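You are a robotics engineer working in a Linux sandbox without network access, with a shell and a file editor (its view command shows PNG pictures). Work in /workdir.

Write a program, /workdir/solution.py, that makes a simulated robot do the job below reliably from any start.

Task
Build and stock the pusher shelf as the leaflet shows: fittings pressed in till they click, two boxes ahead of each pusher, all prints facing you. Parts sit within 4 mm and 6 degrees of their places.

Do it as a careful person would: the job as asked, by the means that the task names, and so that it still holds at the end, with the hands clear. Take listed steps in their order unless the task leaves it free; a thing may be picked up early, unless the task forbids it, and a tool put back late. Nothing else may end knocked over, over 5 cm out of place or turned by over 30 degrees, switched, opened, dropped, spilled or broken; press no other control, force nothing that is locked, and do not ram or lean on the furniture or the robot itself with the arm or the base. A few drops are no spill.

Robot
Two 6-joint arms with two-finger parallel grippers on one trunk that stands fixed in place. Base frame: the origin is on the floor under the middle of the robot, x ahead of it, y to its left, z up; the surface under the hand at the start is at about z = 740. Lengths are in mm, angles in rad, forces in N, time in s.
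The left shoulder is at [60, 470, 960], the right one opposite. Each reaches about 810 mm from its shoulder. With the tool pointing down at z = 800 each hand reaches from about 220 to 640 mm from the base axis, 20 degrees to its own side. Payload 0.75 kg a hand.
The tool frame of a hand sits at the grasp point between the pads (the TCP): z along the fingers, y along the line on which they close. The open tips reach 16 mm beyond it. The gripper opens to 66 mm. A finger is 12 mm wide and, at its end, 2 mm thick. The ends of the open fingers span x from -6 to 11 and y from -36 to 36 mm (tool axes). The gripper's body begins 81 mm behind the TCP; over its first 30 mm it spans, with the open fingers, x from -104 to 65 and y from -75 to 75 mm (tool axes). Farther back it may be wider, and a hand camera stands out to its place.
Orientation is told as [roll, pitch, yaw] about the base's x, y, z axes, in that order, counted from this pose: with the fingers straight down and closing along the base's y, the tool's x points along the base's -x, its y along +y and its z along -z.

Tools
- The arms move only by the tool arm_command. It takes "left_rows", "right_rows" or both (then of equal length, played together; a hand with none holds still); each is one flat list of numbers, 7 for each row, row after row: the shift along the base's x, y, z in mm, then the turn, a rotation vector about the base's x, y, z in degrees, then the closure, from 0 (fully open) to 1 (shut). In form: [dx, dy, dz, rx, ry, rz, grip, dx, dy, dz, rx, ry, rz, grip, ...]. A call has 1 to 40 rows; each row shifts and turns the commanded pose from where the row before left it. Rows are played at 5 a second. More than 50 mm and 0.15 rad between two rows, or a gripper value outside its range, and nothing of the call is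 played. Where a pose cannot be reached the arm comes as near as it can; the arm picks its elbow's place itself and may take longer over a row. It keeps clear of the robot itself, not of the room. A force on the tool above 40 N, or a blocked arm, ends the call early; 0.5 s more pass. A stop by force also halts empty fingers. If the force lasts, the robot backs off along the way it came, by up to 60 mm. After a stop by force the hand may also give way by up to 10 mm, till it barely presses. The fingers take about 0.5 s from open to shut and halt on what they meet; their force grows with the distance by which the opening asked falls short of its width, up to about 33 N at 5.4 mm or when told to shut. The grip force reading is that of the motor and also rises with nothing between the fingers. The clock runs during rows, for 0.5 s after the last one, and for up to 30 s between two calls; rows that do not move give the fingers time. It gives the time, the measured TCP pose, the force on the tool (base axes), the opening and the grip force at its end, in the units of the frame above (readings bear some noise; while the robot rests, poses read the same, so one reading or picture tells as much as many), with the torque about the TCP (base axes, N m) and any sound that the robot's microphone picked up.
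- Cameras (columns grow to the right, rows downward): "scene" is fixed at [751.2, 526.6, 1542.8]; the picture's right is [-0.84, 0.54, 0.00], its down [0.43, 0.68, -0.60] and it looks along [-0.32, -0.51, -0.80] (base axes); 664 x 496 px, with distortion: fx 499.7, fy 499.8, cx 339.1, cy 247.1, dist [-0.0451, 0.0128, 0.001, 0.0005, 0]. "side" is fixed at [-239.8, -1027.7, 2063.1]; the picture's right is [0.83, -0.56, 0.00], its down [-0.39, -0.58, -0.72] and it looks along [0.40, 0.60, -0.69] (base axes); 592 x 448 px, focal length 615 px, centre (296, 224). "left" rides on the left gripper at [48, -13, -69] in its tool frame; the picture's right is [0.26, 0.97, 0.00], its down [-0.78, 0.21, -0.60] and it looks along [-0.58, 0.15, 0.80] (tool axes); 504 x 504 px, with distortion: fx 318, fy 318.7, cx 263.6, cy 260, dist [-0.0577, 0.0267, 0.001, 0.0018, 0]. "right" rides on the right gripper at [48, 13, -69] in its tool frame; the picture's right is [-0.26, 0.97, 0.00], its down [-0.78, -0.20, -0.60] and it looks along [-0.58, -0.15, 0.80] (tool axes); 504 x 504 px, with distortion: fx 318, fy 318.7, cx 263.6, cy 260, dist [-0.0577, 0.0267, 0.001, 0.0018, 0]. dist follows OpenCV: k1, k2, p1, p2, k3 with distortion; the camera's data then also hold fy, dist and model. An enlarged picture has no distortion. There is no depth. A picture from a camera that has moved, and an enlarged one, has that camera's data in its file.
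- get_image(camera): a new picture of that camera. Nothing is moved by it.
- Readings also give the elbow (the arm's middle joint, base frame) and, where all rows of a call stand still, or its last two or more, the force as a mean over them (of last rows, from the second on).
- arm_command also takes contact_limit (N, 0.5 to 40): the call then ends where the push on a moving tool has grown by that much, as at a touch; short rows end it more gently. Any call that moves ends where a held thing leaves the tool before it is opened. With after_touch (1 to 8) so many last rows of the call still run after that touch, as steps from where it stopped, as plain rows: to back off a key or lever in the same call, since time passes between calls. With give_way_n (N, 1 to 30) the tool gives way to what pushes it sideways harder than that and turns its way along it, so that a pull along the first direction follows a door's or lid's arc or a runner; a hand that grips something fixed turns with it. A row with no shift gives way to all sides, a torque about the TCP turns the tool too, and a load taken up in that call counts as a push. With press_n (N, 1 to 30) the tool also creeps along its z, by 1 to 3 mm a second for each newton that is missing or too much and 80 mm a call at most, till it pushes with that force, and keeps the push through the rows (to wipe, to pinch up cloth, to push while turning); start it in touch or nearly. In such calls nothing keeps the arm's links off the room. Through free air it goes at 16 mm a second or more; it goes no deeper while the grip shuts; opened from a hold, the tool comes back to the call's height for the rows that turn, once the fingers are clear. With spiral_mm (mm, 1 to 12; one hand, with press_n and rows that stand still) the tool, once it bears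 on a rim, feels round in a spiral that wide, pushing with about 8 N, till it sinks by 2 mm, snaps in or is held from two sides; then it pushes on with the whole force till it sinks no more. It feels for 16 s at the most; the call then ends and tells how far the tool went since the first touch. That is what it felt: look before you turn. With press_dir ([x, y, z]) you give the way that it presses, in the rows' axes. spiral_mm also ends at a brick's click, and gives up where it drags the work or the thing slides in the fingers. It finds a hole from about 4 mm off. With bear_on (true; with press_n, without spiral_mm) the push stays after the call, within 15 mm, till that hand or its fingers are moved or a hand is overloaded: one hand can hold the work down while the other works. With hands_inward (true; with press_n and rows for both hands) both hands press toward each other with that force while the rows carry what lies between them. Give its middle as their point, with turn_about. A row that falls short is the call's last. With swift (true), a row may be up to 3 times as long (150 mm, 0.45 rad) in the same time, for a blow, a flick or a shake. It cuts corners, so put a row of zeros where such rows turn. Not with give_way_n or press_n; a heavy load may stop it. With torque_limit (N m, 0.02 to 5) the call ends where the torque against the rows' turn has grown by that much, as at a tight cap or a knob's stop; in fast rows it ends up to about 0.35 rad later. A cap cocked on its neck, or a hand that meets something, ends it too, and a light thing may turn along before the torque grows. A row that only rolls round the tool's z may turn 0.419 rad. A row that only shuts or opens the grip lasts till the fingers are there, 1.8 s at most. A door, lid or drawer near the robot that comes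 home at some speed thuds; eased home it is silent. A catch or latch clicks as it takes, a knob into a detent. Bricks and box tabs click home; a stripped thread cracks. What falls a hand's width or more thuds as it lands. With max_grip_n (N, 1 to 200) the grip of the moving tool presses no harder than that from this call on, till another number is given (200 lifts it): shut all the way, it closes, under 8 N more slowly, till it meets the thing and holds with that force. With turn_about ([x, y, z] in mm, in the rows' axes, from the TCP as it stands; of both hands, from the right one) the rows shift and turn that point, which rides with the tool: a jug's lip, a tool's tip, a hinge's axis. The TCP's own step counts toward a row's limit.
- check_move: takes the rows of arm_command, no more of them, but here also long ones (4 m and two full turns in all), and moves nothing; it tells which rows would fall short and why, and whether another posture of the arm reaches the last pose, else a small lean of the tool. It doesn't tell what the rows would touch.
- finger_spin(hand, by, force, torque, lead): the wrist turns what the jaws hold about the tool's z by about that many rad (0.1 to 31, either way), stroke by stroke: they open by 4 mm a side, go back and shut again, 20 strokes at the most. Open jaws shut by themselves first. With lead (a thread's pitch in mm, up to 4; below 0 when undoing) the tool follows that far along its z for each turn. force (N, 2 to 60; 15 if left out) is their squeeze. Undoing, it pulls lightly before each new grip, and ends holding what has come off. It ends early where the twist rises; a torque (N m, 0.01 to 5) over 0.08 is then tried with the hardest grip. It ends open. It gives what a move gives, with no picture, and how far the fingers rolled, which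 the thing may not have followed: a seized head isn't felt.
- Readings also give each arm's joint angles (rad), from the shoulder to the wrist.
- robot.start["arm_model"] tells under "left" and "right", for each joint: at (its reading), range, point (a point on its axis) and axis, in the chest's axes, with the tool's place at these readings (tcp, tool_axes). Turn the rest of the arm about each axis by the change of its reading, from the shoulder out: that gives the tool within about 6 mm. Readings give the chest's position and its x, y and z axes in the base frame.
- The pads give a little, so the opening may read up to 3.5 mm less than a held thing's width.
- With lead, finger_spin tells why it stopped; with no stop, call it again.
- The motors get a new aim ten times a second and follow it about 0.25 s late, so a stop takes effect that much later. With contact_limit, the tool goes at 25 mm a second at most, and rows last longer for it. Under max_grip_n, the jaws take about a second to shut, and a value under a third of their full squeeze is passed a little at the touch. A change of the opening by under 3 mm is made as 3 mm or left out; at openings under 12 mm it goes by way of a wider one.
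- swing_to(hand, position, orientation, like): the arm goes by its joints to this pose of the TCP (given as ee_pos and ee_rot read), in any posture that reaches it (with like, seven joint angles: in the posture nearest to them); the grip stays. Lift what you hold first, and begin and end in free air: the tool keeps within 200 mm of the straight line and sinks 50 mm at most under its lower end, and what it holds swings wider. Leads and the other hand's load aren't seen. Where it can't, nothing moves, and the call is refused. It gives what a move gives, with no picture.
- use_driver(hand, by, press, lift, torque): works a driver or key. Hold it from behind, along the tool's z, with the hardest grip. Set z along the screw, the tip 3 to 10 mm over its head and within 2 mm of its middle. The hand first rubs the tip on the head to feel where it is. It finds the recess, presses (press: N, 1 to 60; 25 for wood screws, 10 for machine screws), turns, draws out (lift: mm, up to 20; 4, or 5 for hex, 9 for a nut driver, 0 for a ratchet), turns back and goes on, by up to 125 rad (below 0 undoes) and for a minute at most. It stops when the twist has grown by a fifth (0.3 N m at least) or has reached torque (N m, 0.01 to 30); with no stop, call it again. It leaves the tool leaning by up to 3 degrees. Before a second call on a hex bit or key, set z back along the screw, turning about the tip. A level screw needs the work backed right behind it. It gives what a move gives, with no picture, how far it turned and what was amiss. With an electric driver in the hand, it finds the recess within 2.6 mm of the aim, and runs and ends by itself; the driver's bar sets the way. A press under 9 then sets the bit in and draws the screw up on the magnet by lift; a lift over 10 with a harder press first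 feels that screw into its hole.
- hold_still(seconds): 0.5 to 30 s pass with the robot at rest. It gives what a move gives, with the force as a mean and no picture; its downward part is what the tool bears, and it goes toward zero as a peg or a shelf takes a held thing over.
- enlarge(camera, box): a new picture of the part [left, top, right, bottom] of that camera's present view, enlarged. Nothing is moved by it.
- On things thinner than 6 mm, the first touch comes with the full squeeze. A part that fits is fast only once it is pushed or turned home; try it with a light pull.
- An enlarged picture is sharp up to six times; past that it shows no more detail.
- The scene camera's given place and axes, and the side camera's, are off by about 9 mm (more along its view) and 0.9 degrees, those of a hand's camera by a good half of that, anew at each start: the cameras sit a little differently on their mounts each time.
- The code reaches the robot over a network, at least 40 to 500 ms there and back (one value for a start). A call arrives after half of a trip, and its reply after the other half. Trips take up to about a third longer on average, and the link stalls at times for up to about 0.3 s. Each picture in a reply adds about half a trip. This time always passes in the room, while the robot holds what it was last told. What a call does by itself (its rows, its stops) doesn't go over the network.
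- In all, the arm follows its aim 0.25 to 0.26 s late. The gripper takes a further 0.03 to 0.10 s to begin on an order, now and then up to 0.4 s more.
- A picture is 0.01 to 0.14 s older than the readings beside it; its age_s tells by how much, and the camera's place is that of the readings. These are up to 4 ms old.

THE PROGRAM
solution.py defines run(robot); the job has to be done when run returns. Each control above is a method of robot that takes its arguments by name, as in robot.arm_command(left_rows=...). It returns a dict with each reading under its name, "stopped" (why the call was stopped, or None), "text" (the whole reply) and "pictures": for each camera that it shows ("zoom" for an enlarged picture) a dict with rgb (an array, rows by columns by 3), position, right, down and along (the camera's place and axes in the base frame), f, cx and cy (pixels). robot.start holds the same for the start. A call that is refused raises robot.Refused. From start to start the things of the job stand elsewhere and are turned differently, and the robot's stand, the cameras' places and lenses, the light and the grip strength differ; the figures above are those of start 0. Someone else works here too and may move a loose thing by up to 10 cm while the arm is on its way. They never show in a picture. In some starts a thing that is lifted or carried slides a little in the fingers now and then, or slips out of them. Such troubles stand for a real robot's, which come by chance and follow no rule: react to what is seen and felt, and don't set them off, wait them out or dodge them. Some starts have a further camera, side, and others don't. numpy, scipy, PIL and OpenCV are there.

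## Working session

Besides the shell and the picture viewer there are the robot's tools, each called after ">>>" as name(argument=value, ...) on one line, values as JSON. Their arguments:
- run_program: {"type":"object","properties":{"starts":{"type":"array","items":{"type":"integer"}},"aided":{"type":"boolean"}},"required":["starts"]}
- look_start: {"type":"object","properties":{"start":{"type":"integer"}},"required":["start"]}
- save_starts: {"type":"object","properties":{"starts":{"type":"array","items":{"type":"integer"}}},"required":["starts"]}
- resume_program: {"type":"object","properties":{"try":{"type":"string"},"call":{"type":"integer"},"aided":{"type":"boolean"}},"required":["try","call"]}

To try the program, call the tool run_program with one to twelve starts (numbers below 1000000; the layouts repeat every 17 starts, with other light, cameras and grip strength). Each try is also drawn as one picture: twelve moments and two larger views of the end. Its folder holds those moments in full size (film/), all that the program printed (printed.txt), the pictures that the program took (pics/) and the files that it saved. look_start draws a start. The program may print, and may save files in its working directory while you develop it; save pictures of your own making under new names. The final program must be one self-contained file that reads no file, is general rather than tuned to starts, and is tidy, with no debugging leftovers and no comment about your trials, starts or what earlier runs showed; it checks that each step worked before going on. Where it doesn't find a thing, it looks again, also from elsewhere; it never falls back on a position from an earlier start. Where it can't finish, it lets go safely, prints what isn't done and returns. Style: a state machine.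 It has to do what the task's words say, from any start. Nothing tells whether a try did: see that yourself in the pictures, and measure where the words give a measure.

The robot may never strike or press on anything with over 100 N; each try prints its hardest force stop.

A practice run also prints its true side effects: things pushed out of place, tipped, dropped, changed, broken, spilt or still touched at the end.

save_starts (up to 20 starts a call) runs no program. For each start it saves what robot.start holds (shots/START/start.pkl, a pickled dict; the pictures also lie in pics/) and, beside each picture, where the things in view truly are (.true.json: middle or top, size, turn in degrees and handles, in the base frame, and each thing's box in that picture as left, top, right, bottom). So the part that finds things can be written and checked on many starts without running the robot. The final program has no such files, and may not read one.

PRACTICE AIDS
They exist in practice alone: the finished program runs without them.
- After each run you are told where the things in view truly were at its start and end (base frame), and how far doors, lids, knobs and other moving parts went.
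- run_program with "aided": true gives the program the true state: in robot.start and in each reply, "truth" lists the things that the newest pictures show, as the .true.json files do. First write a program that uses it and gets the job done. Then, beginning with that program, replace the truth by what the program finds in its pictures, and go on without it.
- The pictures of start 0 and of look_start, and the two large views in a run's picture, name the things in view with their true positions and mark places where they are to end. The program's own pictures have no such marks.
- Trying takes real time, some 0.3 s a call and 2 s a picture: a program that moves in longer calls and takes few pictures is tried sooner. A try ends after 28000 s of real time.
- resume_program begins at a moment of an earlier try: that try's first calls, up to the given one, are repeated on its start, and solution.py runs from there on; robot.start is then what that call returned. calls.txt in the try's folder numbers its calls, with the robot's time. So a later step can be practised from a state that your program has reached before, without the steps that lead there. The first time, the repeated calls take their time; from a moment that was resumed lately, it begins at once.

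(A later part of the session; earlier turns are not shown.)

```bash
cd /workdir; cat src/a_geometry* src/b_shapes*
```

```text
"""Builds and stocks the pusher shelf.

The hand cameras are first calibrated on the fingers and the joints on the shelf deck.  All things are
kept as sets of blocks, which serve to find them in pictures and to keep the arms clear of them.  The
right arm builds; the left arm brings what lies on its side and watches each part go in.  The steps are
the states of the class Job, at the end of the file.

Lengths are in mm and angles in rad.  A pose is a 4 x 4 matrix; most functions take stacks of them.
In a thing's own frame X runs to its right, Y to its back and Z up from its underside.
"""
import copy
import itertools
from collections import Counter, namedtuple

import cv2
import numpy as np
from scipy.ndimage import gaussian_filter1d
from scipy.optimize import least_squares
from scipy.spatial.transform import Rotation

DEG = np.pi / 180
X, Y, Z = 0, 1, 2
TABLE = 740.0


class Trouble(Exception):
    """A step did not work out as planned."""


# ---------------------------------------------------------------------------------------------- geometry

def shift(x=0.0, y=0.0, z=0.0):
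    pose = np.zeros(np.broadcast(x, y, z).shape + (4, 4)) + np.eye(4)
    pose[..., X, 3], pose[..., Y, 3], pose[..., Z, 3] = x, y, z
    return pose


def turn(axis, angle):
    pose = np.zeros(np.shape(angle) + (4, 4)) + np.eye(4)
    i, j = (axis + 1) % 3, (axis + 2) % 3
    pose[..., i, i] = pose[..., j, j] = np.cos(angle)
    pose[..., j, i], pose[..., i, j] = np.sin(angle), -np.sin(angle)
    return pose


def make_pose(rotation, position):
    pose = shift(*np.moveaxis(np.asarray(position, float), -1, 0))
    pose[..., :3, :3] = rotation
    return pose


def on_table(x, y, yaw):
    return shift(x, y, TABLE) @ turn(Z, yaw)


def yaw_of(pose):
    return np.arctan2(pose[..., Y, X], pose[..., X, X])


def wrap(angle):
    return (angle + np.pi) % (2 * np.pi) - np.pi


def invert(pose):
    rotation = np.swapaxes(pose[..., :3, :3], -1, -2)
    return make_pose(rotation, -(rotation @ pose[..., :3, 3:])[..., 0])


def apply(pose, points):
    """Points, given in a frame, as seen from outside it: one pose and many points, or the reverse."""
    points = np.asarray(points, float)
    if pose.ndim == 2:
        return points @ pose[:3, :3].T + pose[:3, 3]
    return (pose[..., :3, :3] @ points[..., None])[..., 0] + pose[..., :3, 3]


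def twist(motion):
    """The pose for a shift and a rotation vector."""
    motion = np.array(motion, float)
    return make_pose(Rotation.from_rotvec(motion[..., 3:]).as_matrix(), motion[..., :3])


def difference(start, end):
    """The shift and the rotation vector, in outer axes, that lead from one pose to another."""
    rotation = end[..., :3, :3] @ np.swapaxes(start[..., :3, :3], -1, -2)
    return np.concatenate([end[..., :3, 3] - start[..., :3, 3], Rotation.from_matrix(rotation).as_rotvec()], -1)


def between(start, end, count):
    """Poses on the straight way from start to end, both included."""
    steps = np.linspace(0, 1, count + 1)[:, None] * difference(start, end)
    return make_pose(Rotation.from_rotvec(steps[:, 3:]).as_matrix() @ start[:3, :3], start[:3, 3] + steps[:, :3])


def norm(vectors):
    return np.linalg.norm(vectors, axis=-1)


def unit(vectors):
    return vectors / np.maximum(norm(vectors)[..., None], 1e-9)


# -------------------------------------------------------------------------------------------- kinematics

SIGN = {"left": 1.0, "right": -1.0}
SHOULDER = {"left": np.array([60.0, 470.0, 960.0]), "right": np.array([60.0, -470.0, 960.0])}
UPPER_ARM, ELBOW_OFFSET, FOREARM, HAND_LENGTH = 300.0, 59.55, 300.0, 199.7
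JOINT_LOW = np.array([-2.0, -1.7, 0.58, -2.9, 0.25, -2.93])
JOINT_HIGH = np.array([2.6, 1.15, 2.95, 2.9, 2.08, 2.93])
TOOL_DOWN = turn(Y, np.pi)
TIP = np.array([3.4, 0.0, 16.0])
FULL_OPENING = 66.0


def link_poses(side, joints):
    """Poses of the upper arm, the forearm, the wrist and the tool."""
    q, mirror = np.moveaxis(joints, -1, 0), -SIGN[side]
    upper = shift(*SHOULDER[side]) @ turn(Z, mirror * q[0]) @ turn(Y, q[1])
    fore = upper @ shift(ELBOW_OFFSET, 0, UPPER_ARM) @ turn(Y, q[2])
    wrist = fore @ shift(z=FOREARM) @ turn(Z, mirror * q[3]) @ turn(Y, q[4])
    return upper, fore, wrist, wrist @ turn(Z, mirror * q[5]) @ shift(z=HAND_LENGTH)


def tool_pose(side, joints):
    return link_poses(side, joints)[3]


def solve_joints(side, tool):
    """Joint angles for a tool pose, elbow up; an arm that is too short comes out stretched."""
    mirror = -SIGN[side]
    wrist = tool[..., :3, 3] - tool[..., :3, Z] * HAND_LENGTH - SHOULDER[side]
    upper, slant = np.hypot(UPPER_ARM, ELBOW_OFFSET), np.arctan2(ELBOW_OFFSET, UPPER_ARM)
    bend = np.arccos(np.clip((norm(wrist) ** 2 - upper ** 2 - FOREARM ** 2) / (2 * upper * FOREARM), -1, 1))
    waist = np.arctan2(wrist[..., Y], wrist[..., X])
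    lift = (np.arctan2(norm(wrist[..., :2]), wrist[..., Z]) - slant
            - np.arctan2(FOREARM * np.sin(bend), upper + FOREARM * np.cos(bend)))
    rest = turn(Y, -lift - bend - slant) @ turn(Z, -waist) @ tool
    return np.stack([mirror * waist, lift, bend + slant, mirror * np.arctan2(rest[..., Y, Z], rest[..., X, Z]),
                     np.arccos(np.clip(rest[..., Z, Z], -1, 1)),
                     mirror * np.arctan2(rest[..., Z, Y], -rest[..., Z, X])], -1)


def joint_room(joints):
    """How far the joint nearest to an end of its working range is from it; below zero when beyond."""
    return np.minimum(joints - JOINT_LOW, JOINT_HIGH - joints).min(-1)


def raised(side, tool, height):
    """A tool pose lifted, and drawn toward the shoulder as far as the arm's length demands."""
    wrist = apply(tool, (0, 0, -HAND_LENGTH)) + (0, 0, height) - SHOULDER[side]
    excess = np.maximum(norm(wrist[..., :2]) - np.sqrt(590.0 ** 2 - wrist[..., Z] ** 2), 0)
    return shift(*np.moveaxis(-excess[..., None] * unit(wrist[..., :2]), -1, 0), height) @ tool


def jacobian(side, joints, point):
    """How each joint shifts a point of the tool frame and turns the tool."""
    poses = tool_pose(side, joints + np.vstack([np.zeros(6), 1e-5 * np.eye(6)])) @ shift(*point)
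    return difference(poses[0], poses[1:]).T / 1e-5


# ------------------------------------------------------------------------------------------------ blocks

class Blocks:
    """Rectangular blocks: the poses of their middles, their half sizes and their looks."""

    def __init__(self, poses, halves, looks):
        self.poses, self.halves, self.looks = poses, halves, looks

    def __add__(self, other):
        return Blocks(np.concatenate([self.poses, other.poses], -3), np.concatenate([self.halves, other.halves]),
                      np.concatenate([self.looks, other.looks]))

    def __getitem__(self, chosen):
        return Blocks(self.poses[..., chosen, :, :], self.halves[chosen], self.looks[chosen])

    def at(self, pose):
        return Blocks(pose[..., None, :, :] @ self.poses, self.halves, self.looks)

    def grown(self, margin):
        return Blocks(self.poses, self.halves + margin, self.looks)

    def corners(self):
        signs = np.array(list(itertools.product((-1, 1), repeat=3)))
        return apply(self.poses[:, None], signs * self.halves[:, None])

    def gap(self, others, limit):
        """For each pose in the stack, the least distance to the other blocks (at most the limit)."""
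        stack = self.poses.shape[:-3]
        mine = self.poses.reshape((int(np.prod(stack)),) + self.poses.shape[-3:])
        reach, span = (abs(poses[..., :3, :3]) @ halves[..., None] for poses, halves in
                       ((mine, self.halves), (others.poses, others.halves)))
        near = True
        for axis in (X, Y, Z):
            near = near & (abs(mine[..., axis, 3:] - others.poses[:, axis, 3]) < reach[..., axis, :] + span[:, axis, 0] + limit)
        case, i, j = np.nonzero(near)
        relative = invert(mine[case, i]) @ others.poses[j]
        axes = np.swapaxes(relative[:, :3, :3], 1, 2)
        crossed = np.cross(np.eye(3)[:, None], axes[:, None]).reshape(-1, 9, 3)
        tests = np.concatenate([np.broadcast_to(np.eye(3), axes.shape), axes, unit(crossed)], 1)
        apart = (abs(tests @ relative[:, :3, 3:]) - abs(tests) @ self.halves[i, :, None]
                 - abs(tests @ relative[:, :3, :3]) @ others.halves[j, :, None])[..., 0]
        gaps = np.full(len(mine), float(limit))
        np.minimum.at(gaps, case, np.where(norm(tests) > 0.5, apart, -np.inf).max(1))
        return gaps.reshape(stack)

    def trace(self, eye, rays):
        """For each ray from the eye, the distance to the first opaque block and the colour seen."""
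        rotations = self.poses[:, :3, :3]
        origins = ((eye - self.poses[:, :3, 3])[:, None] @ rotations)
        slopes = 1 / (rays @ rotations + 1e-12)
        middle, half = -origins * slopes, self.halves[:, None] * abs(slopes)
        entries = middle - half
        depths = entries.max(-1)
        depths[(depths > (middle + half).min(-1)) | (depths < 0)] = 1e5
        opacity = self.looks[:, 3:]
        block, ray = np.where(opacity == 1, depths, 2e5).argmin(0), np.arange(len(rays))
        face = entries[block, ray].argmax(-1)
        normals = -rotations[block, :, face] * np.sign(slopes[block, ray, face])[:, None]
        colours = self.looks[block, :3] * (0.68 + normals @ [0.02, 0.01, 0.32])[:, None]
        for clear in np.flatnonzero(opacity < 1):
            colours += (depths[clear] < depths[block, ray])[:, None] * opacity[clear] * (self.looks[clear, :3] - colours)
        return depths[block, ray], colours


def blocks(look, *extents):
    """Blocks of one look (red, green and blue beside the table's grey, and opacity) from x, y and z ranges."""
    ranges = np.array(extents, float).reshape(-1, 3, 2)
    return Blocks(make_pose(np.eye(3), ranges.mean(-1)), np.diff(ranges)[..., 0] / 2, np.tile(look, (len(ranges), 1)))


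def join(parts):
    return sum(parts, NOTHING)


BLACK, GREY, WHITE = (0.31, 0.29, 0.27, 1), (1.1, 1.08, 1.08, 1), (1.4, 1.38, 1.36, 1)
CLEAR, CREAM, WOOD, YELLOW = (0.62, 0.74, 0.73, 0.3), (1.27, 1.2, 1.12, 1), (1.32, 1.07, 0.77, 1), (1.5, 1.3, 0.3, 1)
BOX_LOOKS = {"teal": (0.5, 1.03, 1.01, 1), "purple": (0.9, 0.63, 1.11, 1), "orange": (1.5, 0.92, 0.5, 1)}
NOTHING = blocks(BLACK)
TABLE_TOP = blocks((0.93, 0.93, 0.93, 1), (0, 2000, -2000, 2000, TABLE - 100, TABLE))
ROBOT_PLATE = blocks(BLACK, (-200, 190, -800, 800, TABLE, 840))


# ------------------------------------------------------------------------------------------------- robot

FINGER = join([blocks(BLACK, (-1.4 - 0.36 * end, 8.2 + 0.28 * end, y, y + 2, -end / np.cos(slant), -start / np.cos(slant)))
               .at(shift(y=-y, z=TIP[Z]) @ turn(X, slant))
               for start, end in ((0, 10), (10, 26), (26, 48)) for y, slant in ((0, 4 * DEG), (-2, 25 * DEG))])
FINGER += blocks(BLACK, (-23, 30, 4, 25, -80, -32))
HAND = blocks(BLACK, (-24, 34, -75, 75, -112, -79), (42, 74, -40, 40, -100, -55), (-108, -20, -32, 32, -150, -95),
              (-36, 50, -48, 48, -215, -100))
LIMBS = (blocks(BLACK, (-35, 80, -35, 35, 0, 335)), blocks(BLACK, (-32, 32, -40, 40, -35, 320)))


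def fingers(opening):
    """Both fingers in the tool frame."""
    finger = FINGER.at(shift(y=max(opening, 0) / 2))
    return finger + finger.at(np.diag([1.0, -1.0, 1.0, 1.0]))


def arm_blocks(side, joints, opening):
    upper, fore, _, tool = link_poses(side, joints)
    return (fingers(opening) + HAND).at(tool) + LIMBS[0].at(upper) + LIMBS[1].at(fore)


# ------------------------------------------------------------------------------------------------ things

TRACK_X, DIVIDER_X = (-70.2, -14.1, 42.0), (-98.2, -42.1, 14.0, 70.0)
DECK_TOP, POCKET_FLOOR, POCKET_Y = 16.0, 11.0, 8.1


def deck_blocks():
    edges = sorted([x + side * 15.65 for x in TRACK_X for side in (-1, 1)]
                   + [x + side * 7.55 for x in DIVIDER_X for side in (-1, 1)] + [-114, 114])
    ribs = [(left, right, -62.8, 79, 11, 16) for left, right in zip(edges[::2], edges[1::2])]
    return blocks(BLACK, *ribs, (-114, 114, -88.5, 88.5, 0, 5), (-114, 114, -66.9, 88.5, 5, 11),
                  (-114, 114, 79, 88.5, 11, 16), (-114, 114, -66.9, -62.8, 11, 16),
                  (-105, 77, -78.8, -71.5, 5, 16), (-114, 114, -88.5, -82.6, 5, 16), (-114, -105, -82.6, -66.9, 5, 16),
                  (77, 90.5, -82.6, -66.9, 5, 16), (105.5, 114, -82.6, -66.9, 5, 16),
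                  (90.5, 105.5, -82.6, -79.8, 5, 16), (90.5, 105.5, -69.2, -66.9, 5, 16))


class Shape:
    """What a kind of thing looks like, what room it takes and how it can lie on the table."""

    def __init__(self, parts, hue, tips=(), hull=None, slides=None):
        self.parts, self.hue, self.hull = parts, hue, hull or parts
        self.rests = [self.grounded(tip) for tip in (np.eye(4), *tips)]
        axes, signs = np.eye(3), np.array(list(itertools.product((-1, 1), repeat=2)))
        self.length = axes[parts.halves[0].argmax()]
        self.slides = np.array([(0, 0, 0), *(slides or (-13 * self.length, 13 * self.length))])
        across = np.array([a * axes[(k + 1) % 3] + b * axes[(k + 2) % 3] for k in range(3) for a, b in signs])
        along = np.repeat(axes, 4, 0)
        self.ends = [apply(parts.poses[:, None], (across + side * along) * parts.halves[:, None]).reshape(-1, 3)
                     for side in (-1, 1)]

    def grounded(self, tip):
        """The shape tipped, with its middle over the origin and its lowest point on the table."""
        corners = self.hull.at(tip).corners().reshape(-1, 3)
        middle = (corners.min(0) + corners.max(0)) / 2 * (not np.allclose(tip, np.eye(4)))
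        return shift(-middle[X], -middle[Y], -corners[:, Z].min()) @ tip

    def pieces(self, length):
        """The edges of the blocks, cut into pieces of about this length."""
        start, end = self.ends
        counts = np.round(norm(end - start) / length + 0.1).astype(int)
        edge = np.repeat(np.arange(len(counts)), counts)
        index = np.arange(len(edge)) - (np.cumsum(counts) - counts)[edge]
        step = (end - start)[edge] / counts[edge, None]
        return start[edge] + index[:, None] * step, start[edge] + (index[:, None] + 1) * step


def tipped(axis, *angles):
    return [turn(axis, angle * DEG) for angle in angles]


SHAPES = {
    "deck": Shape(deck_blocks(), "dark", hull=blocks(BLACK, (-114, 114, -88.5, 88.5, 0, DECK_TOP)),
                  slides=[(x, 0, 0) for x in (-28, -14, 14, 28)] + [(0, -13, 0), (0, 13, 0)]),
    "slab": Shape(blocks(BLACK, (-114, 114, -88.5, 88.5, 0, DECK_TOP)), "dark"),
    "leaflet": Shape(blocks(WHITE, (-210, 210, 0, 2, 0, 305)).at(turn(X, -32 * DEG)), "pale"),
    "stand": Shape(blocks(WOOD, (-130, 130, -35, 35, 0, 15)), "wood"),
    "track": Shape(blocks(GREY, (-15, 15, -70, 70, 0, 9), (-15, 15, 62, 70, 9, 21))
                   + blocks(WHITE, (-13, 13, -67, -63.5, 9, 61.5), (-13, 13, -63.5, -43.5, 9, 13.5),
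                            (-6, 6, -58, -48, 13.5, 26))
                   + blocks(CREAM, (-4, 4, -43.5, 62, 9, 9.4)), "pale", tipped(Y, 90, -90)),
    "divider": Shape(blocks(WHITE, (-7, 7, -70, 70, 0, 5)) + blocks(CLEAR, (-1.2, 1.2, -70, 70, 5, 44)), "pale",
                     tipped(Y, 98.4)),
    "fence": Shape(blocks(CLEAR, (-90, 90, -2, 2, 0, 55)), "pale", tipped(X, 90)),
    "strip": Shape(blocks(WHITE, (-90, 90, -1.5, 1.5, 0, 36)), "pale", tipped(X, 90, -90)),
    "flag": Shape(blocks(GREY, (-7, 7, -5, 5, 0, 26)) + blocks(YELLOW, (-19.5, 19.5, -1, 1, 26, 86)), "yellow",
                  tipped(X, 93.5, -93.5)),
    **{hue: Shape(blocks(look, (-24, 24, -14, 14, 0, 82)), hue, tipped(X, 90, -90) + tipped(Y, 90, -90))
       for hue, look in BOX_LOOKS.items()},
}


class Thing:
    """A thing on the table, in a hand or in its place on the deck."""

    def __init__(self, kind, pose):
        self.kind, self.shape, self.pose = kind, SHAPES[kind], pose
        self.moves = 0

    @property
    def parts(self):
        return self.shape.parts.at(self.pose)

    @property
    def hull(self):
        return self.shape.hull.at(self.pose)

    @property
    def middle(self):
        return self.hull.corners().mean((0, 1))

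    def outline(self, view, scene):
        """The pieces of its edges that the view shows, and the step in colour to expect across each."""
        eye = view.pose[:3, 3]
        distance = norm(self.middle - eye)
        start, end = self.shape.pieces(np.clip(12 * distance / view.focal[0], 3, 14))
        first, last = apply(self.pose, start) - eye, apply(self.pose, end) - eye
        middle = (first + last) / 2
        shown = view.shows(first + eye) & view.shows(last + eye) & (norm(np.cross(unit(first), unit(last))) * view.focal[0] > 2)
        if not shown.any():
            return start[shown], end[shown], start[shown]
        aside, middle = 0.35 * unit(np.cross(last, first))[shown], middle[shown]
        offsets = scene.poses[:, :3, 3] - eye
        in_the_way = norm(np.cross(offsets[:, None], unit(middle))).min(1) < norm(scene.halves) + 1
        depths, colours = scene[in_the_way].trace(eye, unit(np.concatenate([middle - aside, middle + aside])))
        depths, colours = depths.reshape(2, -1), colours.reshape(2, -1, 3)
        step = (colours[1] - colours[0]) / colours.mean((0, 2))[:, None]
        seen = (depths.min(0) > norm(middle) - 2.5) & ((norm(step) > 0.005) | (abs(depths[1] - depths[0]) > 3))
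        return start[shown][seen], end[shown][seen], step[seen]


# -------------------------------------------------------------------------------------------------- grips

Grip = namedtuple("Grip", "pose width opening merit")
DOWN = (0, 0, -1)


def pinches(across, width, tips, toward=DOWN, play=16, merit=0.0, flush=False):
    """Grips that close along an axis of a thing, with the fingertips at these places, at several leans.

    In a flush grip it is the lower corner of the tips that keeps its depth as the tool leans.
    """
    poses, merits = [], []
    for (*tip, worth), lean, flip in itertools.product(tips, np.arange(-45, 46, 7.5) * DEG, (1, -1)):
        closing = flip * np.eye(3)[across]
        place = np.array(tip) - flush * 4.8 * abs(np.sin(lean)) * np.array(toward)
        poses.append(make_pose(np.column_stack([np.cross(closing, toward), closing, toward]), place)
                     @ turn(Y, lean) @ shift(*-TIP))
        merits.append(merit + worth - flush * 4 * abs(lean))
    return Grip(np.array(poses), width, min(width + play, FULL_OPENING), np.array(merits))


def from_both_faces(across, width, face, depth, tips, **options):
    """Flush grips for a thing that lies on either of two opposite faces."""
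    return [pinches(across, width, [np.array(tip) + side * depth * np.eye(4)[face] for tip in tips],
                    tuple(side * np.eye(3)[face]), flush=True, **options) for side in (1, -1)]


def along_x(z, *places):
    return [(x, 0, z, -abs(x) / 14) for x in places]


def along_y(z, *places):
    return [(0, y, z, -abs(y) / 14) for y in places]


GRIPS = {
    "deck": [pinches(across, width, [(x, y, 11.8, -np.hypot(x, y) / 12) for x in xs for y in ys], play=11, flush=True)
             for across, width, xs, ys in ((X, 41, TRACK_X, (-40, -20, 0, 25, 50)), (X, 36.5, [95.8], (-20, 5, 30)),
                                           (X, 8.2, [-109.9], (-20, 5, 30)), (Y, 25.7, TRACK_X, [-75.6]), (Y, 9.5, TRACK_X, [83.8]))],
    "track": [pinches(X, 30, along_y(4.5, -15, 0, 15, 30), flush=True), pinches(Y, 3.5, [(0, -65.2, 47, 0)], merit=-8),
              *from_both_faces(Y, 3.5, X, 0, [(0, -65.2, 40, -8)])],
    "divider": [pinches(X, 2.4, along_y(30, -50, -25, -12, 0, 12, 25, 50)),
                *from_both_faces(Z, 44, X, 7.5, along_y(22, -50, -35, 0, 35, 50))],
    "fence": [pinches(Y, 4, along_x(41, -80, -56, 0, 56, 80)),
              *from_both_faces(Z, 55, Y, 2.5, along_x(27.5, -65, -40, 0, 40, 65))],
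    "strip": [pinches(Y, 3, along_x(27, -75, -50, -25, 0, 25, 50, 75), play=13),
              *from_both_faces(Z, 36, Y, 2, along_x(18, -65, -40, 0, 40, 65))],
    "flag": [pinches(Y, 10, [(0, 0, 15, 0)], flush=True), pinches(Y, 2, [(0, 0, 70, 0)], merit=-4),
             *from_both_faces(X, 14, Y, 3, [(0, 0, 8, 0)])],
    **dict.fromkeys(BOX_LOOKS, [pinches(Y, 28, [(0, 0, 65, 0)], flush=True), pinches(X, 48, [(0, 0, 60, 0)], merit=-2),
                                *from_both_faces(X, 48, Y, 2, [(0, 0, z, -2) for z in (18, 41, 64)]),
                                *from_both_faces(Y, 28, X, -4, [(0, 0, z, -2) for z in (18, 41, 64)])]),
}


# -------------------------------------------------------------------------------------------- the leaflet

Step = namedtuple("Step", "stage name kind seat")
LANES = ("left", "middle", "right")
STEPS = [
    *(Step(1, f"{lane} track", "track", shift(x, POCKET_Y, POCKET_FLOOR)) for lane, x in zip(LANES, TRACK_X)),
    *(Step(2, f"divider {n}", "divider", shift(x, POCKET_Y, POCKET_FLOOR)) for n, x in enumerate(DIVIDER_X, 1)),
    Step(3, "fence", "fence", shift(-14, -69.2, 5)),
    *(Step(4 + 2 * lane + row, f"{('first', 'second')[row]} {hue} box", hue, shift(TRACK_X[lane], -53.2, 20.2))
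      for lane, hue in enumerate(BOX_LOOKS) for row in (0, 1)),
    Step(10, "price strip", "strip", shift(-14, -80.7, 5.5)),
    Step(11, "flag", "flag", shift(98, -74.5, 6.5)),
]
IN_STAND = {"fence": shift(-30, 20, 4), "strip": shift(-30, -20, 6), "flag": shift(112, 0, 4)}
REVERSIBLE, CLICKING = ("divider",), ("track", "divider", "fence")


def way_in(step):
    """The part's poses on the deck, from where it waits to where it is let go."""
    if step.kind in BOX_LOOKS:
        second = step.name.startswith("second")
        return np.array([shift(step.seat[X, 3], y, z) for y, z in
                         ((-92 if second else -84, 66), (-48, 66), (-49, 39 if second else 21))])
    rise = {"track": 24, "strip": 60, "flag": 30}.get(step.kind, 52)
    lean = turn(X, 14 * DEG * (step.kind == "strip"))
    return np.array([shift(z=z) @ step.seat @ lean for z in (rise, DECK_TOP + 3 - step.seat[Z, 3], 0)])
```

```bash
cd /workdir; cat src/c_vision*
```

```text
# ------------------------------------------------------------------------------------------------ vision

class View:
    """A picture of a hand camera, with the camera's pose and the pixels that the fingers leave free."""

    FINGER_HULLS = ([(x, y, 16) for x in (-2, 8.5) for y in (0, 2)] + [(x, y, -32) for x in (-19, 18) for y in (3.5, 23)],
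                    [(x, y, z) for x, z in ((18, -30), (-19, -32), (25, -38), (27, -48), (-22, -50)) for y in (4, 25)])

    def __init__(self, picture, arm):
        self.side, self.joints = arm.side, arm.joints - arm.offsets
        self.pose = arm.tool @ arm.mount
        self.image = picture["rgb"].astype(np.float32)
        self.focal = np.array([picture["f"], picture.get("fy", picture["f"])])
        self.centre = np.array([picture["cx"], picture["cy"]])
        self.distortion = picture.get("dist")
        hidden = np.zeros(self.image.shape[:2], np.uint8)
        for side, hull in itertools.product((1, -1), self.FINGER_HULLS):
            corners = apply(invert(arm.mount), (np.array(hull) + [0, arm.width / 2, 0]) * [1, side, 1])
            pixels = corners[:, :2] / np.maximum(corners[:, 2:], 6) * self.focal + self.centre
            cv2.fillConvexPoly(hidden, cv2.convexHull(pixels.astype(np.int32)), 1)
        self.free = 1 - cv2.dilate(hidden, np.ones((5, 5), np.uint8))
        self.others = NOTHING

    def without(self, things):
        """The same view with the pixels of these things blanked out."""
        view = copy.copy(self)
        view.free = self.free.copy()
        for corners in (corners for thing in things for corners in thing.hull.grown(1.5).corners()):
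            if apply(invert(self.pose), corners)[:, Z].min() > 20:
                cv2.fillConvexPoly(view.free, cv2.convexHull(self.project(corners).astype(np.int32)), 0)
        return view

    def pixels(self, points):
        """Where points of the camera's frame appear."""
        flat = points[..., :2] / np.maximum(points[..., 2:], 1.0)
        if self.distortion is not None:
            k1, k2, p1, p2 = self.distortion[:4]
            x, y = flat[..., :1], flat[..., 1:]
            r = np.minimum(x * x + y * y, 2.0)
            flat = flat * (1 + k1 * r + k2 * r * r) + np.concatenate(
                [2 * p1 * x * y + p2 * (r + 2 * x * x), p1 * (r + 2 * y * y) + 2 * p2 * x * y], -1)
        return flat * self.focal + self.centre

    def project(self, points):
        return self.pixels(apply(invert(self.pose), points))

    def rays(self, pixels):
        """The directions in which pixels look."""
        points = np.column_stack([(pixels - self.centre) / self.focal, np.ones(len(pixels))])
        points[:, :2] += (pixels - self.pixels(points)) / self.focal
        return unit(points @ self.pose[:3, :3].T)

    def shows(self, points):
        pixels = np.round(self.project(points)).astype(int)
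        inside = np.clip(pixels, 3, np.array(self.free.shape[::-1]) - 4)
        ahead = (points - self.pose[:3, 3]) @ self.pose[:3, Z] > 20
        return ahead & (inside == pixels).all(-1) & (self.free[inside[..., 1], inside[..., 0]] > 0)

    def colours(self, points):
        """The colours at a grid of points."""
        return cv2.remap(self.image, self.project(points).astype(np.float32), None, cv2.INTER_LINEAR, borderMode=cv2.BORDER_REPLICATE)

    def edges_near(self, start, end, step, reach):
        """For each piece of an outline: its normal, and the offsets and strengths of the best edges along it."""
        normal = unit((end - start)[:, ::-1] * [1, -1])
        offsets = np.arange(-int(reach) - 4, int(reach) + 5)
        along = start[:, None] + np.linspace(0.05, 0.95, 7)[:, None] * (end - start)[:, None]
        grid = (along[:, :, None] + offsets[:, None] * normal[:, None, None]).astype(np.float32)
        profile, free = (cv2.remap(image, grid.reshape(len(start), -1, 2), None, cv2.INTER_LINEAR)
                         .reshape(len(start), 7, len(offsets), -1) for image in (self.image, self.free))
        profile = profile.mean(1)
        slope = gaussian_filter1d(profile, 1.0, axis=1, order=1) / (profile.mean(2, keepdims=True) + 20)
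        signed = np.maximum((slope * unit(step)[:, None]).sum(-1), 0)
        strength = np.where(norm(step)[:, None] > 0.24, signed, norm(slope)) / np.sqrt(3)
        before, here, after = strength[:, 3:-5], strength[:, 4:-4], strength[:, 5:-3]
        clear = free.min(1)[..., 0] > 0
        peaks = np.where((here > before) & (here >= after) & clear[:, 2:-6] & clear[:, 6:-2], here, 0)
        best = np.arange(len(start))[:, None], np.argsort(-peaks, 1)[:, :4]
        between_pixels = 0.5 * (before - after) / np.minimum(before - 2 * here + after, -1e-9)
        return normal, offsets[4:-4][best[1]] + between_pixels[best].clip(-0.5, 0.5), peaks[best]


Match = namedtuple("Match", "support extent")


def fit(views, things, place, spread, reaches, around=(), faint=0.015, initial=0.0):
    """Fits the outlines of things to the edges in the views.

    place(values) sets the poses of things and views; spread tells how far from zero each value may be.
    The match gives, for each view and thing, the share of the outline that lies on edges, and its extent.
    """
    spread = np.array(spread, float)
    values = initial / spread
    for reach in reaches:
        place(values * spread)
        scene = join([thing.parts for thing in (*things, *around)]) + TABLE_TOP
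        pairs = [(i, j, *thing.outline(view, scene + view.others)) for i, view in enumerate(views)
                 for j, thing in enumerate(things)]
        pairs = [pair for pair in pairs if len(pair[2])]
        support, extent = np.zeros((2, len(views), len(things)))
        if not pairs:
            return Match(support, extent)

        def seen_at(trial):
            place(trial * spread)
            cameras = [invert(view.pose) for view in views]
            return [apply(cameras[i] @ things[j].pose, np.array([start, end])) for i, j, start, end, _ in pairs]

        nudged = [seen_at(values + 1e-3 * nudge) for nudge in np.eye(len(values))]
        found = []
        for k, ((i, j, _, _, step), ends) in enumerate(zip(pairs, seen_at(values))):
            pixels = views[i].pixels(ends)
            normal, offsets, strengths = views[i].edges_near(*pixels, step, reach)
            moved = views[i].pixels(np.array([trial[k] for trial in nudged])) - pixels
            blur = np.hypot(0.6, 0.3 * views[i].focal[0] / ends[0, :, Z])
            found.append(((moved.mean(1) * normal).sum(-1).T / 1e-3, offsets, strengths, blur,
                          np.minimum(0.25 + norm(step), 1), np.full(len(step), i * len(things) + j)))
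        slopes, offsets, strengths, blur, weights, owner = map(np.concatenate, zip(*found))
        belief = strengths ** 2 / (strengths ** 2 + faint ** 2)
        change = np.zeros(len(values))
        for width in np.geomspace(reach / 2, reach / 7, 6):
            errors, sigma = offsets - (slopes @ change)[:, None], np.maximum(width, blur)[:, None]
            shares = belief * np.exp(-0.5 * (errors / sigma) ** 2)
            shares *= 0.5 * weights[:, None] / (shares.sum(1, keepdims=True) + 0.1) / sigma ** 2
            information = slopes.T @ (slopes * shares.sum(1, keepdims=True)) + np.eye(len(values))
            change += np.linalg.solve(information, slopes.T @ (shares * errors).sum(1) - values - change)
        values += change
    place(values * spread)
    errors = offsets - (slopes @ change)[:, None]
    on_edge = (belief * np.exp(-0.5 * (errors / (1.5 * blur[:, None])) ** 2)).max(1)
    np.add.at(support.ravel(), owner, weights * on_edge)
    np.add.at(extent.ravel(), owner, weights)
    return Match(support, extent)


def share(match, index=0):
    """How much of a thing's outline lies on edges; a short outline counts for less."""
    return match.support[:, index].sum() / (match.extent[:, index].sum() + 3)


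def hues(image):
    """For each name of a colour, where the picture has it."""
    brightness = image.max(-1)
    greys = (image.min(-1) > 0.8 * brightness) & (brightness > 70) & (brightness < 250)
    grey = np.median(image[greys], 0) if greys.sum() > 500 else np.full(3, 180.0)
    hue, saturation, value = cv2.split(cv2.cvtColor((image / grey).astype(np.float32), cv2.COLOR_RGB2HSV))
    lit, warm = value > 0.3, (hue > 5) & (hue < 50)
    return {"dark": (value < 0.5) & (saturation < 0.3), "pale": (value > 0.5) & (saturation < 0.22),
            "wood": lit & warm & (hue > 22) & (saturation > 0.2) & (saturation < 0.62),
            "yellow": lit & (hue > 42) & (hue < 70) & (saturation > 0.5),
            "orange": lit & warm & (hue < 34) & (saturation > 0.52),
            "teal": lit & (hue > 155) & (hue < 205) & (saturation > 0.3),
            "purple": lit & (hue > 245) & (hue < 305) & (saturation > 0.28)}


class Chart:
    """Views laid flat over a part of the table, at any height, to search them for shapes."""

    CELL, STOREY = 2.5, 4.5
    Eye = namedtuple("Eye", "pose focal shows")

    def __init__(self, views, low, high):
        self.views, self.storeys = views, {}
        self.x, self.y = np.meshgrid(*(np.arange(a, b, self.CELL) for a, b in zip(low, high)))
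        self.hues = [hues(view.image) for view in views]

    def storey(self, level):
        """Edges at that height, as twice their angle in a complex number, and where each view shows it."""
        if level not in self.storeys:
            points = np.dstack([self.x, self.y, np.full_like(self.x, TABLE + level * self.STOREY)])
            edges, looks = 0, []
            for view in self.views:
                rays = points - view.pose[:3, 3]
                weight = view.shows(points) * abs(rays[..., Z]) * 300.0 ** 2 / norm(rays) ** 3
                flat = np.log(view.colours(points) + 20)
                flat -= cv2.GaussianBlur(flat, (0, 0), 2)
                slope = cv2.Sobel(flat, -1, 1, 0, scale=1 / 8) + 1j * cv2.Sobel(flat, -1, 0, 1, scale=1 / 8)
                power = (abs(slope) ** 2).sum(-1)
                edges = edges + weight * (slope ** 2).sum(-1) / (power + cv2.GaussianBlur(power, (0, 0), 1.5) + 0.02 ** 2)
                looks.append((view.project(points).astype(np.float32), weight))
            total = sum(weight for _, weight in looks) + 0.1
            self.storeys[level] = edges / total, [(pixels, weight / total) for pixels, weight in looks]
        return self.storeys[level]

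    def tint(self, hue, height):
        _, looks = self.storey(round(height / self.STOREY))
        return sum(weight * cv2.remap(known[hue].astype(np.float32), pixels, None, cv2.INTER_LINEAR)
                   for known, (pixels, weight) in zip(self.hues, looks))

    def stencil(self, thing):
        """The level edges of a thing that show from above: their middles, directions and weights."""
        found = []
        for x, y in itertools.product((-140, 140), repeat=2):
            eye = self.Eye(shift(x, y, TABLE + 400), [900.0], lambda points: np.ones(len(points), bool))
            start, end, step = thing.outline(eye, thing.parts + TABLE_TOP)
            start, end = apply(thing.pose, start), apply(thing.pose, end)
            level = abs(unit(end - start)[:, Z]) < 0.3
            found.append(((start + end)[level] / 2, np.where(abs(unit(end - start)[level, Y]) > 0.7, 1, -1),
                          np.minimum(0.25 + norm(step[level]), 1)))
        return map(np.concatenate, zip(*found))

    def search(self, kind, rest, count):
        """The likeliest poses of a kind of thing that lies in a given way."""
        thing = Thing(kind, shift(z=TABLE) @ rest)
        points, signs, weights = self.stencil(thing)
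        levels = np.round((points[:, Z] - TABLE) / self.STOREY).astype(int)
        radius = int(norm(points[:, :2]).max() / self.CELL) + 2
        yaws = np.linspace(0, 2 * np.pi, 4 * min(radius, 26), endpoint=False)
        scores = np.zeros((len(yaws),) + self.x.shape, np.float32)
        for level in (level for level in set(levels) if weights[levels == level].sum() > 0.06 * weights.sum()):
            here = levels == level
            for score, yaw in zip(scores, yaws):
                cells = np.round(apply(turn(Z, yaw), points[here]) / self.CELL).astype(int) + radius
                kernel = np.zeros((2 * radius + 1,) * 2, np.float32)
                np.add.at(kernel, (cells[:, Y], cells[:, X]), (signs * weights)[here] / weights.sum())
                aligned = (self.storey(level)[0] * np.exp(-2j * yaw)).real.astype(np.float32)
                score += cv2.filter2D(aligned, -1, kernel, borderType=cv2.BORDER_CONSTANT)
        tint = self.tint(thing.shape.hue, 0.8 * (points[:, Z].max() - TABLE) if kind in BOX_LOOKS else 9)
        best = scores.max(0) * np.clip(2 * cv2.blur(tint, (radius // 3,) * 2), 0, 1)
        rows, columns = np.nonzero((best == cv2.dilate(best, np.ones((7, 7)))) & (best > 0.04))
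        return [on_table(self.x[cell], self.y[cell], yaws[scores[:, cell[0], cell[1]].argmax()]) @ rest
                for cell in sorted(zip(rows, columns), key=lambda cell: -best[cell])[:count]]


def slid(pose, values):
    """A pose shifted along the table and turned about the upright through its origin."""
    return make_pose(turn(Z, values[2])[:3, :3] @ pose[:3, :3], pose[:3, 3] + [*values[:2], 0])


def settle(views, thing, around=(), reaches=(7, 4, 3)):
    """Slides a thing on the table until it fits the views, each of which may be a little off."""
    start, cameras = thing.pose, np.array([view.pose for view in views]).reshape(-1, 4, 4)

    def place(values):
        thing.pose = slid(start, values[:3])
        for view, pose in zip(views, cameras @ shift(*values[3:].reshape(-1, 3).T)):
            view.pose = pose

    match = fit(views, [thing], place, [6, 6, 0.12] + [0.7] * 3 * len(views), reaches, around)
    for view, pose in zip(views, cameras):
        view.pose = pose
    return match


class FingerEdges:
    """The outline of the fingers near their tips, which shows where the hand's camera sits."""

    parts, pose = NOTHING, np.eye(4)

    def __init__(self, widths):
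        self.widths = widths

    def outline(self, view, scene):
        found = []
        for side in (1, -1):
            front, back, outer, front_root, back_root = (
                np.array([[8.2, 0, 16], [-1.4, -0.1, 16], [8.2, 2, 16], [14.1, 14.2, -13], [-14.6, 3.35, -21]])
                + [0, self.widths[view] / 2, 0]) * [1, side, 1]
            for start, end, marks in ((outer, front_root, np.linspace(0.05, 1, 6)), (back_root, back, np.linspace(0, 0.95, 6)),
                                      (back, front, np.linspace(0.15, 0.85, 4))):
                points = start + marks[:, None] * (end - start)
                found.append((points[:-1], points[1:], np.full((len(marks) - 1, 3), float(side))))
        return [np.concatenate(column) for column in zip(*found)]


def moved_mount(mount, values):
    """A camera's mount shifted, and turned about the fingertips."""
    return shift(*TIP) @ twist(values) @ shift(*-TIP) @ mount


def calibrate_mount(arm, widths):
    """Finds the camera's place on the hand from views of the fingers at several widths."""
    nominal = arm.mount

    def place(values):
        arm.mount = moved_mount(nominal, values)
        for view in widths:
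            view.pose, view.free[:] = arm.mount, 1

    return fit(list(widths), [FingerEdges(widths)], place, [4, 4, 4, 0.006, 0.006, 0.006], (50, 30, 20, 10, 6, 3, 3), faint=0.05)


def calibration(arms, views, things, leeway):
    """The unknowns of a calibration: the things, the joints' offsets and what is left of the cameras' error."""
    offsets = np.array([arm.offsets for arm in arms.values()])
    mounts, starts = [arm.mount for arm in arms.values()], [thing.pose for thing in things]
    owners = np.array([list(arms).index(view.side) for view in views])
    joints = np.array([view.joints for view in views])
    spread = np.concatenate([np.tile(np.array([25, 25, 0.08]) * leeway, len(things)),
                             np.tile([0.03 * leeway] * 6 + [0.2] * 3 + [0.006] * 3, len(arms)),
                             np.tile([0.5] * 3 + [0.002] * 3, len(views))])

    def place(values):
        slides, errors, own = np.split(values, np.cumsum([3 * len(things), 12 * len(arms)]))
        for thing, start, slide in zip(things, starts, slides.reshape(-1, 3)):
            thing.pose = slid(start, slide)
        cameras = np.zeros((len(views), 4, 4))
        for k, (arm, error) in enumerate(zip(arms.values(), errors.reshape(-1, 12))):
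            arm.offsets, arm.mount = offsets[k] + error[:6], moved_mount(mounts[k], error[6:])
            cameras[owners == k] = tool_pose(arm.side, joints[owners == k] + arm.offsets) @ arm.mount
        for view, pose in zip(views, cameras @ twist(own.reshape(-1, 6))):
            view.pose = pose

    return place, spread


def sight_deck(views):
    """Where the deck seems to be in each view that shows it; the views need not be calibrated."""
    sightings = {}
    for view in (view for view in views if view.shows(np.array([[540.0, 0.0, TABLE]]))[0]):
        least = 0.55
        for pose, quarter in itertools.product(Chart([view], (330, -300), (800, 320)).search("slab", np.eye(4), 2), (0, 1)):
            start = pose @ turn(Z, quarter * np.pi / 2)
            slab = Thing("slab", start)

            def place(values):
                slab.pose = start @ twist(values)

            found = share(fit([view], [slab], place, [25, 25, 20, 0.05, 0.05, 0.05], (30, 20, 12, 8, 5, 3), faint=0.05))
            if found > least and view.shows(slab.hull.corners()[0, 1::2]).sum() > 2:
                least, sightings[view] = found, slab.pose
    return sightings


def calibrate_on_deck(arms, sightings):
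    """Calibrates the joints, given where the deck seems to be in each of several views; gives the deck."""
    poses = np.array(list(sightings.values()))
    askew = yaw_of(poses)[:, None] - yaw_of(poses)
    apart = norm(poses[:, None, :2, 3] - poses[:, :2, 3]) + 150 * abs(np.sin(askew))
    middle = apart.sum(1).argmin()
    slab = Thing("slab", on_table(*poses[middle, :2, 3], yaw_of(poses[middle])))
    corners = slab.shape.hull.corners()[0, 1::2]
    seen = {view: view.project(apply(pose @ turn(Z, np.pi * (np.cos(angle) < 0)), corners))
            for view, pose, angle, off in zip(sightings, poses, askew[middle], apart[middle]) if off < 130}
    views = list(seen)
    place, spread = calibration(arms, views, [slab], 1.0)

    def errors(values, scale):
        place(values * spread)
        misses = np.array([(view.project(apply(slab.pose, corners)) - pixels).ravel() / 2 for view, pixels in seen.items()])
        return np.concatenate([values, (misses / np.hypot(1, norm(misses) / scale)[:, None]).ravel()])

    values = np.zeros(len(spread))
    for scale in (25, 10, 5):
        values = least_squares(errors, values, args=[scale], max_nfev=6).x
    place(values * spread)
    fit(views, [slab], *calibration(arms, views, [slab], 0.7), (12, 8, 5), faint=0.05)
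    decks = [Thing("deck", slab.pose @ turn(Z, flip)) for flip in (0, np.pi)]
    return max(decks, key=lambda deck: share(settle(views, deck, reaches=(3, 3))))


def best_views(views, thing, count=4):
    """The views that show most of a thing, from nearest."""
    corners = thing.hull.corners().reshape(-1, 3)
    merit = np.array([view.shows(corners).mean() ** 2 / norm(corners.mean(0) - view.pose[:3, 3]) for view in views])
    return [views[i] for i in np.argsort(-merit)[:count] if merit[i] > 0]


def likeness(views, thing):
    """How well the light and dark of a thing, and the green tint of a clear one, agree with the views."""
    sums, tints = np.zeros(3), []
    for view in views:
        corners = view.project(thing.hull.corners().reshape(-1, 3))
        cell = max(1.0, 1.5 * view.focal[0] / norm(thing.pose[:3, 3] - view.pose[:3, 3]))
        low = np.maximum(corners.min(0) - 8 * cell, 0)
        high = np.maximum(np.minimum(corners.max(0) + 8 * cell, view.free.shape[::-1]), low + 2 * cell)
        pixels = np.dstack(np.meshgrid(*(np.arange(a, b, cell) for a, b in zip(low, high))))
        _, drawn = (thing.parts + TABLE_TOP).trace(view.pose[:3, 3], view.rays(pixels.reshape(-1, 2)))
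        seen, free = (cv2.remap(image, pixels.astype(np.float32), None, cv2.INTER_LINEAR) for image in (view.image, view.free))
        inside = np.zeros_like(free)
        cv2.fillConvexPoly(inside, cv2.convexHull(((corners - low) / cell).astype(np.int32)), 1)
        inside = (cv2.dilate(inside, np.ones((7, 7))) & cv2.erode(free, np.ones((5, 5)))) > 0
        drawn, seen = np.log(drawn.reshape(seen.shape)), np.log(seen + 20)
        tinted, greenness = (drawn @ [-2, 1, 1] > 0.03) & (thing.parts.looks[-1, 3] < 1), seen @ [-2, 1, 1]
        if min((inside & tinted).sum(), (inside & ~tinted).sum()) > 100:
            tints.append(np.median(greenness[inside & tinted]) - np.median(greenness[inside & ~tinted]))
        drawn, seen = (np.tanh(8 * (cv2.GaussianBlur(image, (0, 0), 0.8) - cv2.GaussianBlur(image, (0, 0), 3)))[inside]
                       for image in (drawn, seen))
        sums += [(drawn * seen).sum(), (drawn * drawn).sum(), (seen * seen).sum()]
    return sums[0] / np.sqrt((sums[1] + 5) * (sums[2] + 5)) + 8 * np.clip(tints or 0, -0.05, 0.05).mean()


def merit_of(views, thing, reaches=(7, 4, 3)):
    """Fits a thing to its best views, and tells how likely it is to be there."""
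    views = best_views(views, thing)
    return share(settle(views, thing, reaches=reaches)) * (0.5 + likeness(views, thing))


def turned_about(thing):
    """The same thing the other way round, with its main block in the same place."""
    pivot = shift(*thing.parts.poses[0, :3, 3])
    return Thing(thing.kind, pivot @ turn(Z, np.pi) @ invert(pivot) @ thing.pose)


def candidates(chart, kind, rests, count):
    """Fitted guesses at where things of a kind lie, each with its merit."""
    things = [Thing(kind, pose) for rest in rests for pose in chart.search(kind, rest, count)]
    if kind not in (*BOX_LOOKS, "stand"):
        things += [turned_about(thing) for thing in things]
    return [(merit_of(chart.views, thing), thing) for thing in things]


def polished(views, thing):
    """The best fit among the poses that a long thing is easily mistaken in."""
    rivals = [Thing(thing.kind, thing.pose @ shift(*(slide * thing.shape.length))) for slide in (0, -10, 10, -22, 22)]
    best = max(rivals, key=lambda rival: merit_of(views, rival))
    return max((best, turned_about(best)), key=lambda rival: merit_of(views, rival))


def read_prints(views, box, around):
    """Turns the pose of a box so that the jar is upright on its front; tells how sure that is."""
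    x, z = np.meshgrid(np.arange(-21, 22, 2.0), np.arange(3, 80, 2.0))
    prints = {-1: (abs(x) < 12) & (z > 35) & (z < 64), 1: (abs(x) < 15) & (z > 6) & (z < 34)}
    scene = join([thing.parts for thing in (box, *around)])
    poses = [box.pose @ shift(z=41) @ flip @ shift(z=-41) for flip in (np.eye(4), *(turn(k, np.pi) for k in (X, Y, Z)))]
    scores = 0.25 * np.array([pose[Z, Z] > 0.9 for pose in poses])
    for view, (k, pose), face in itertools.product(views, enumerate(poses), prints):
        points = apply(pose, np.dstack([x, np.full_like(x, 14.0 * face), z]))
        rays = (points - view.pose[:3, 3]).reshape(-1, 3)
        facing = -face * unit(rays.mean(0)) @ pose[:3, Y]
        if facing > 0.15:
            seen = view.shows(points).ravel() & ((scene + view.others).trace(view.pose[:3, 3], unit(rays))[0] > norm(rays) - 2)
            if seen.mean() > 0.6:
                whiteness = view.colours(points).min(-1).ravel()[seen]
                agreement = np.nan_to_num(np.corrcoef(whiteness, prints[face].ravel()[seen])[0, 1])
                scores[k] += agreement * seen.mean() ** 2 * min(1.0, 700 * facing / norm(rays.mean(0)))
    box.pose = poses[scores.argmax()]
    return scores.max() - np.sort(scores)[-2]
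```

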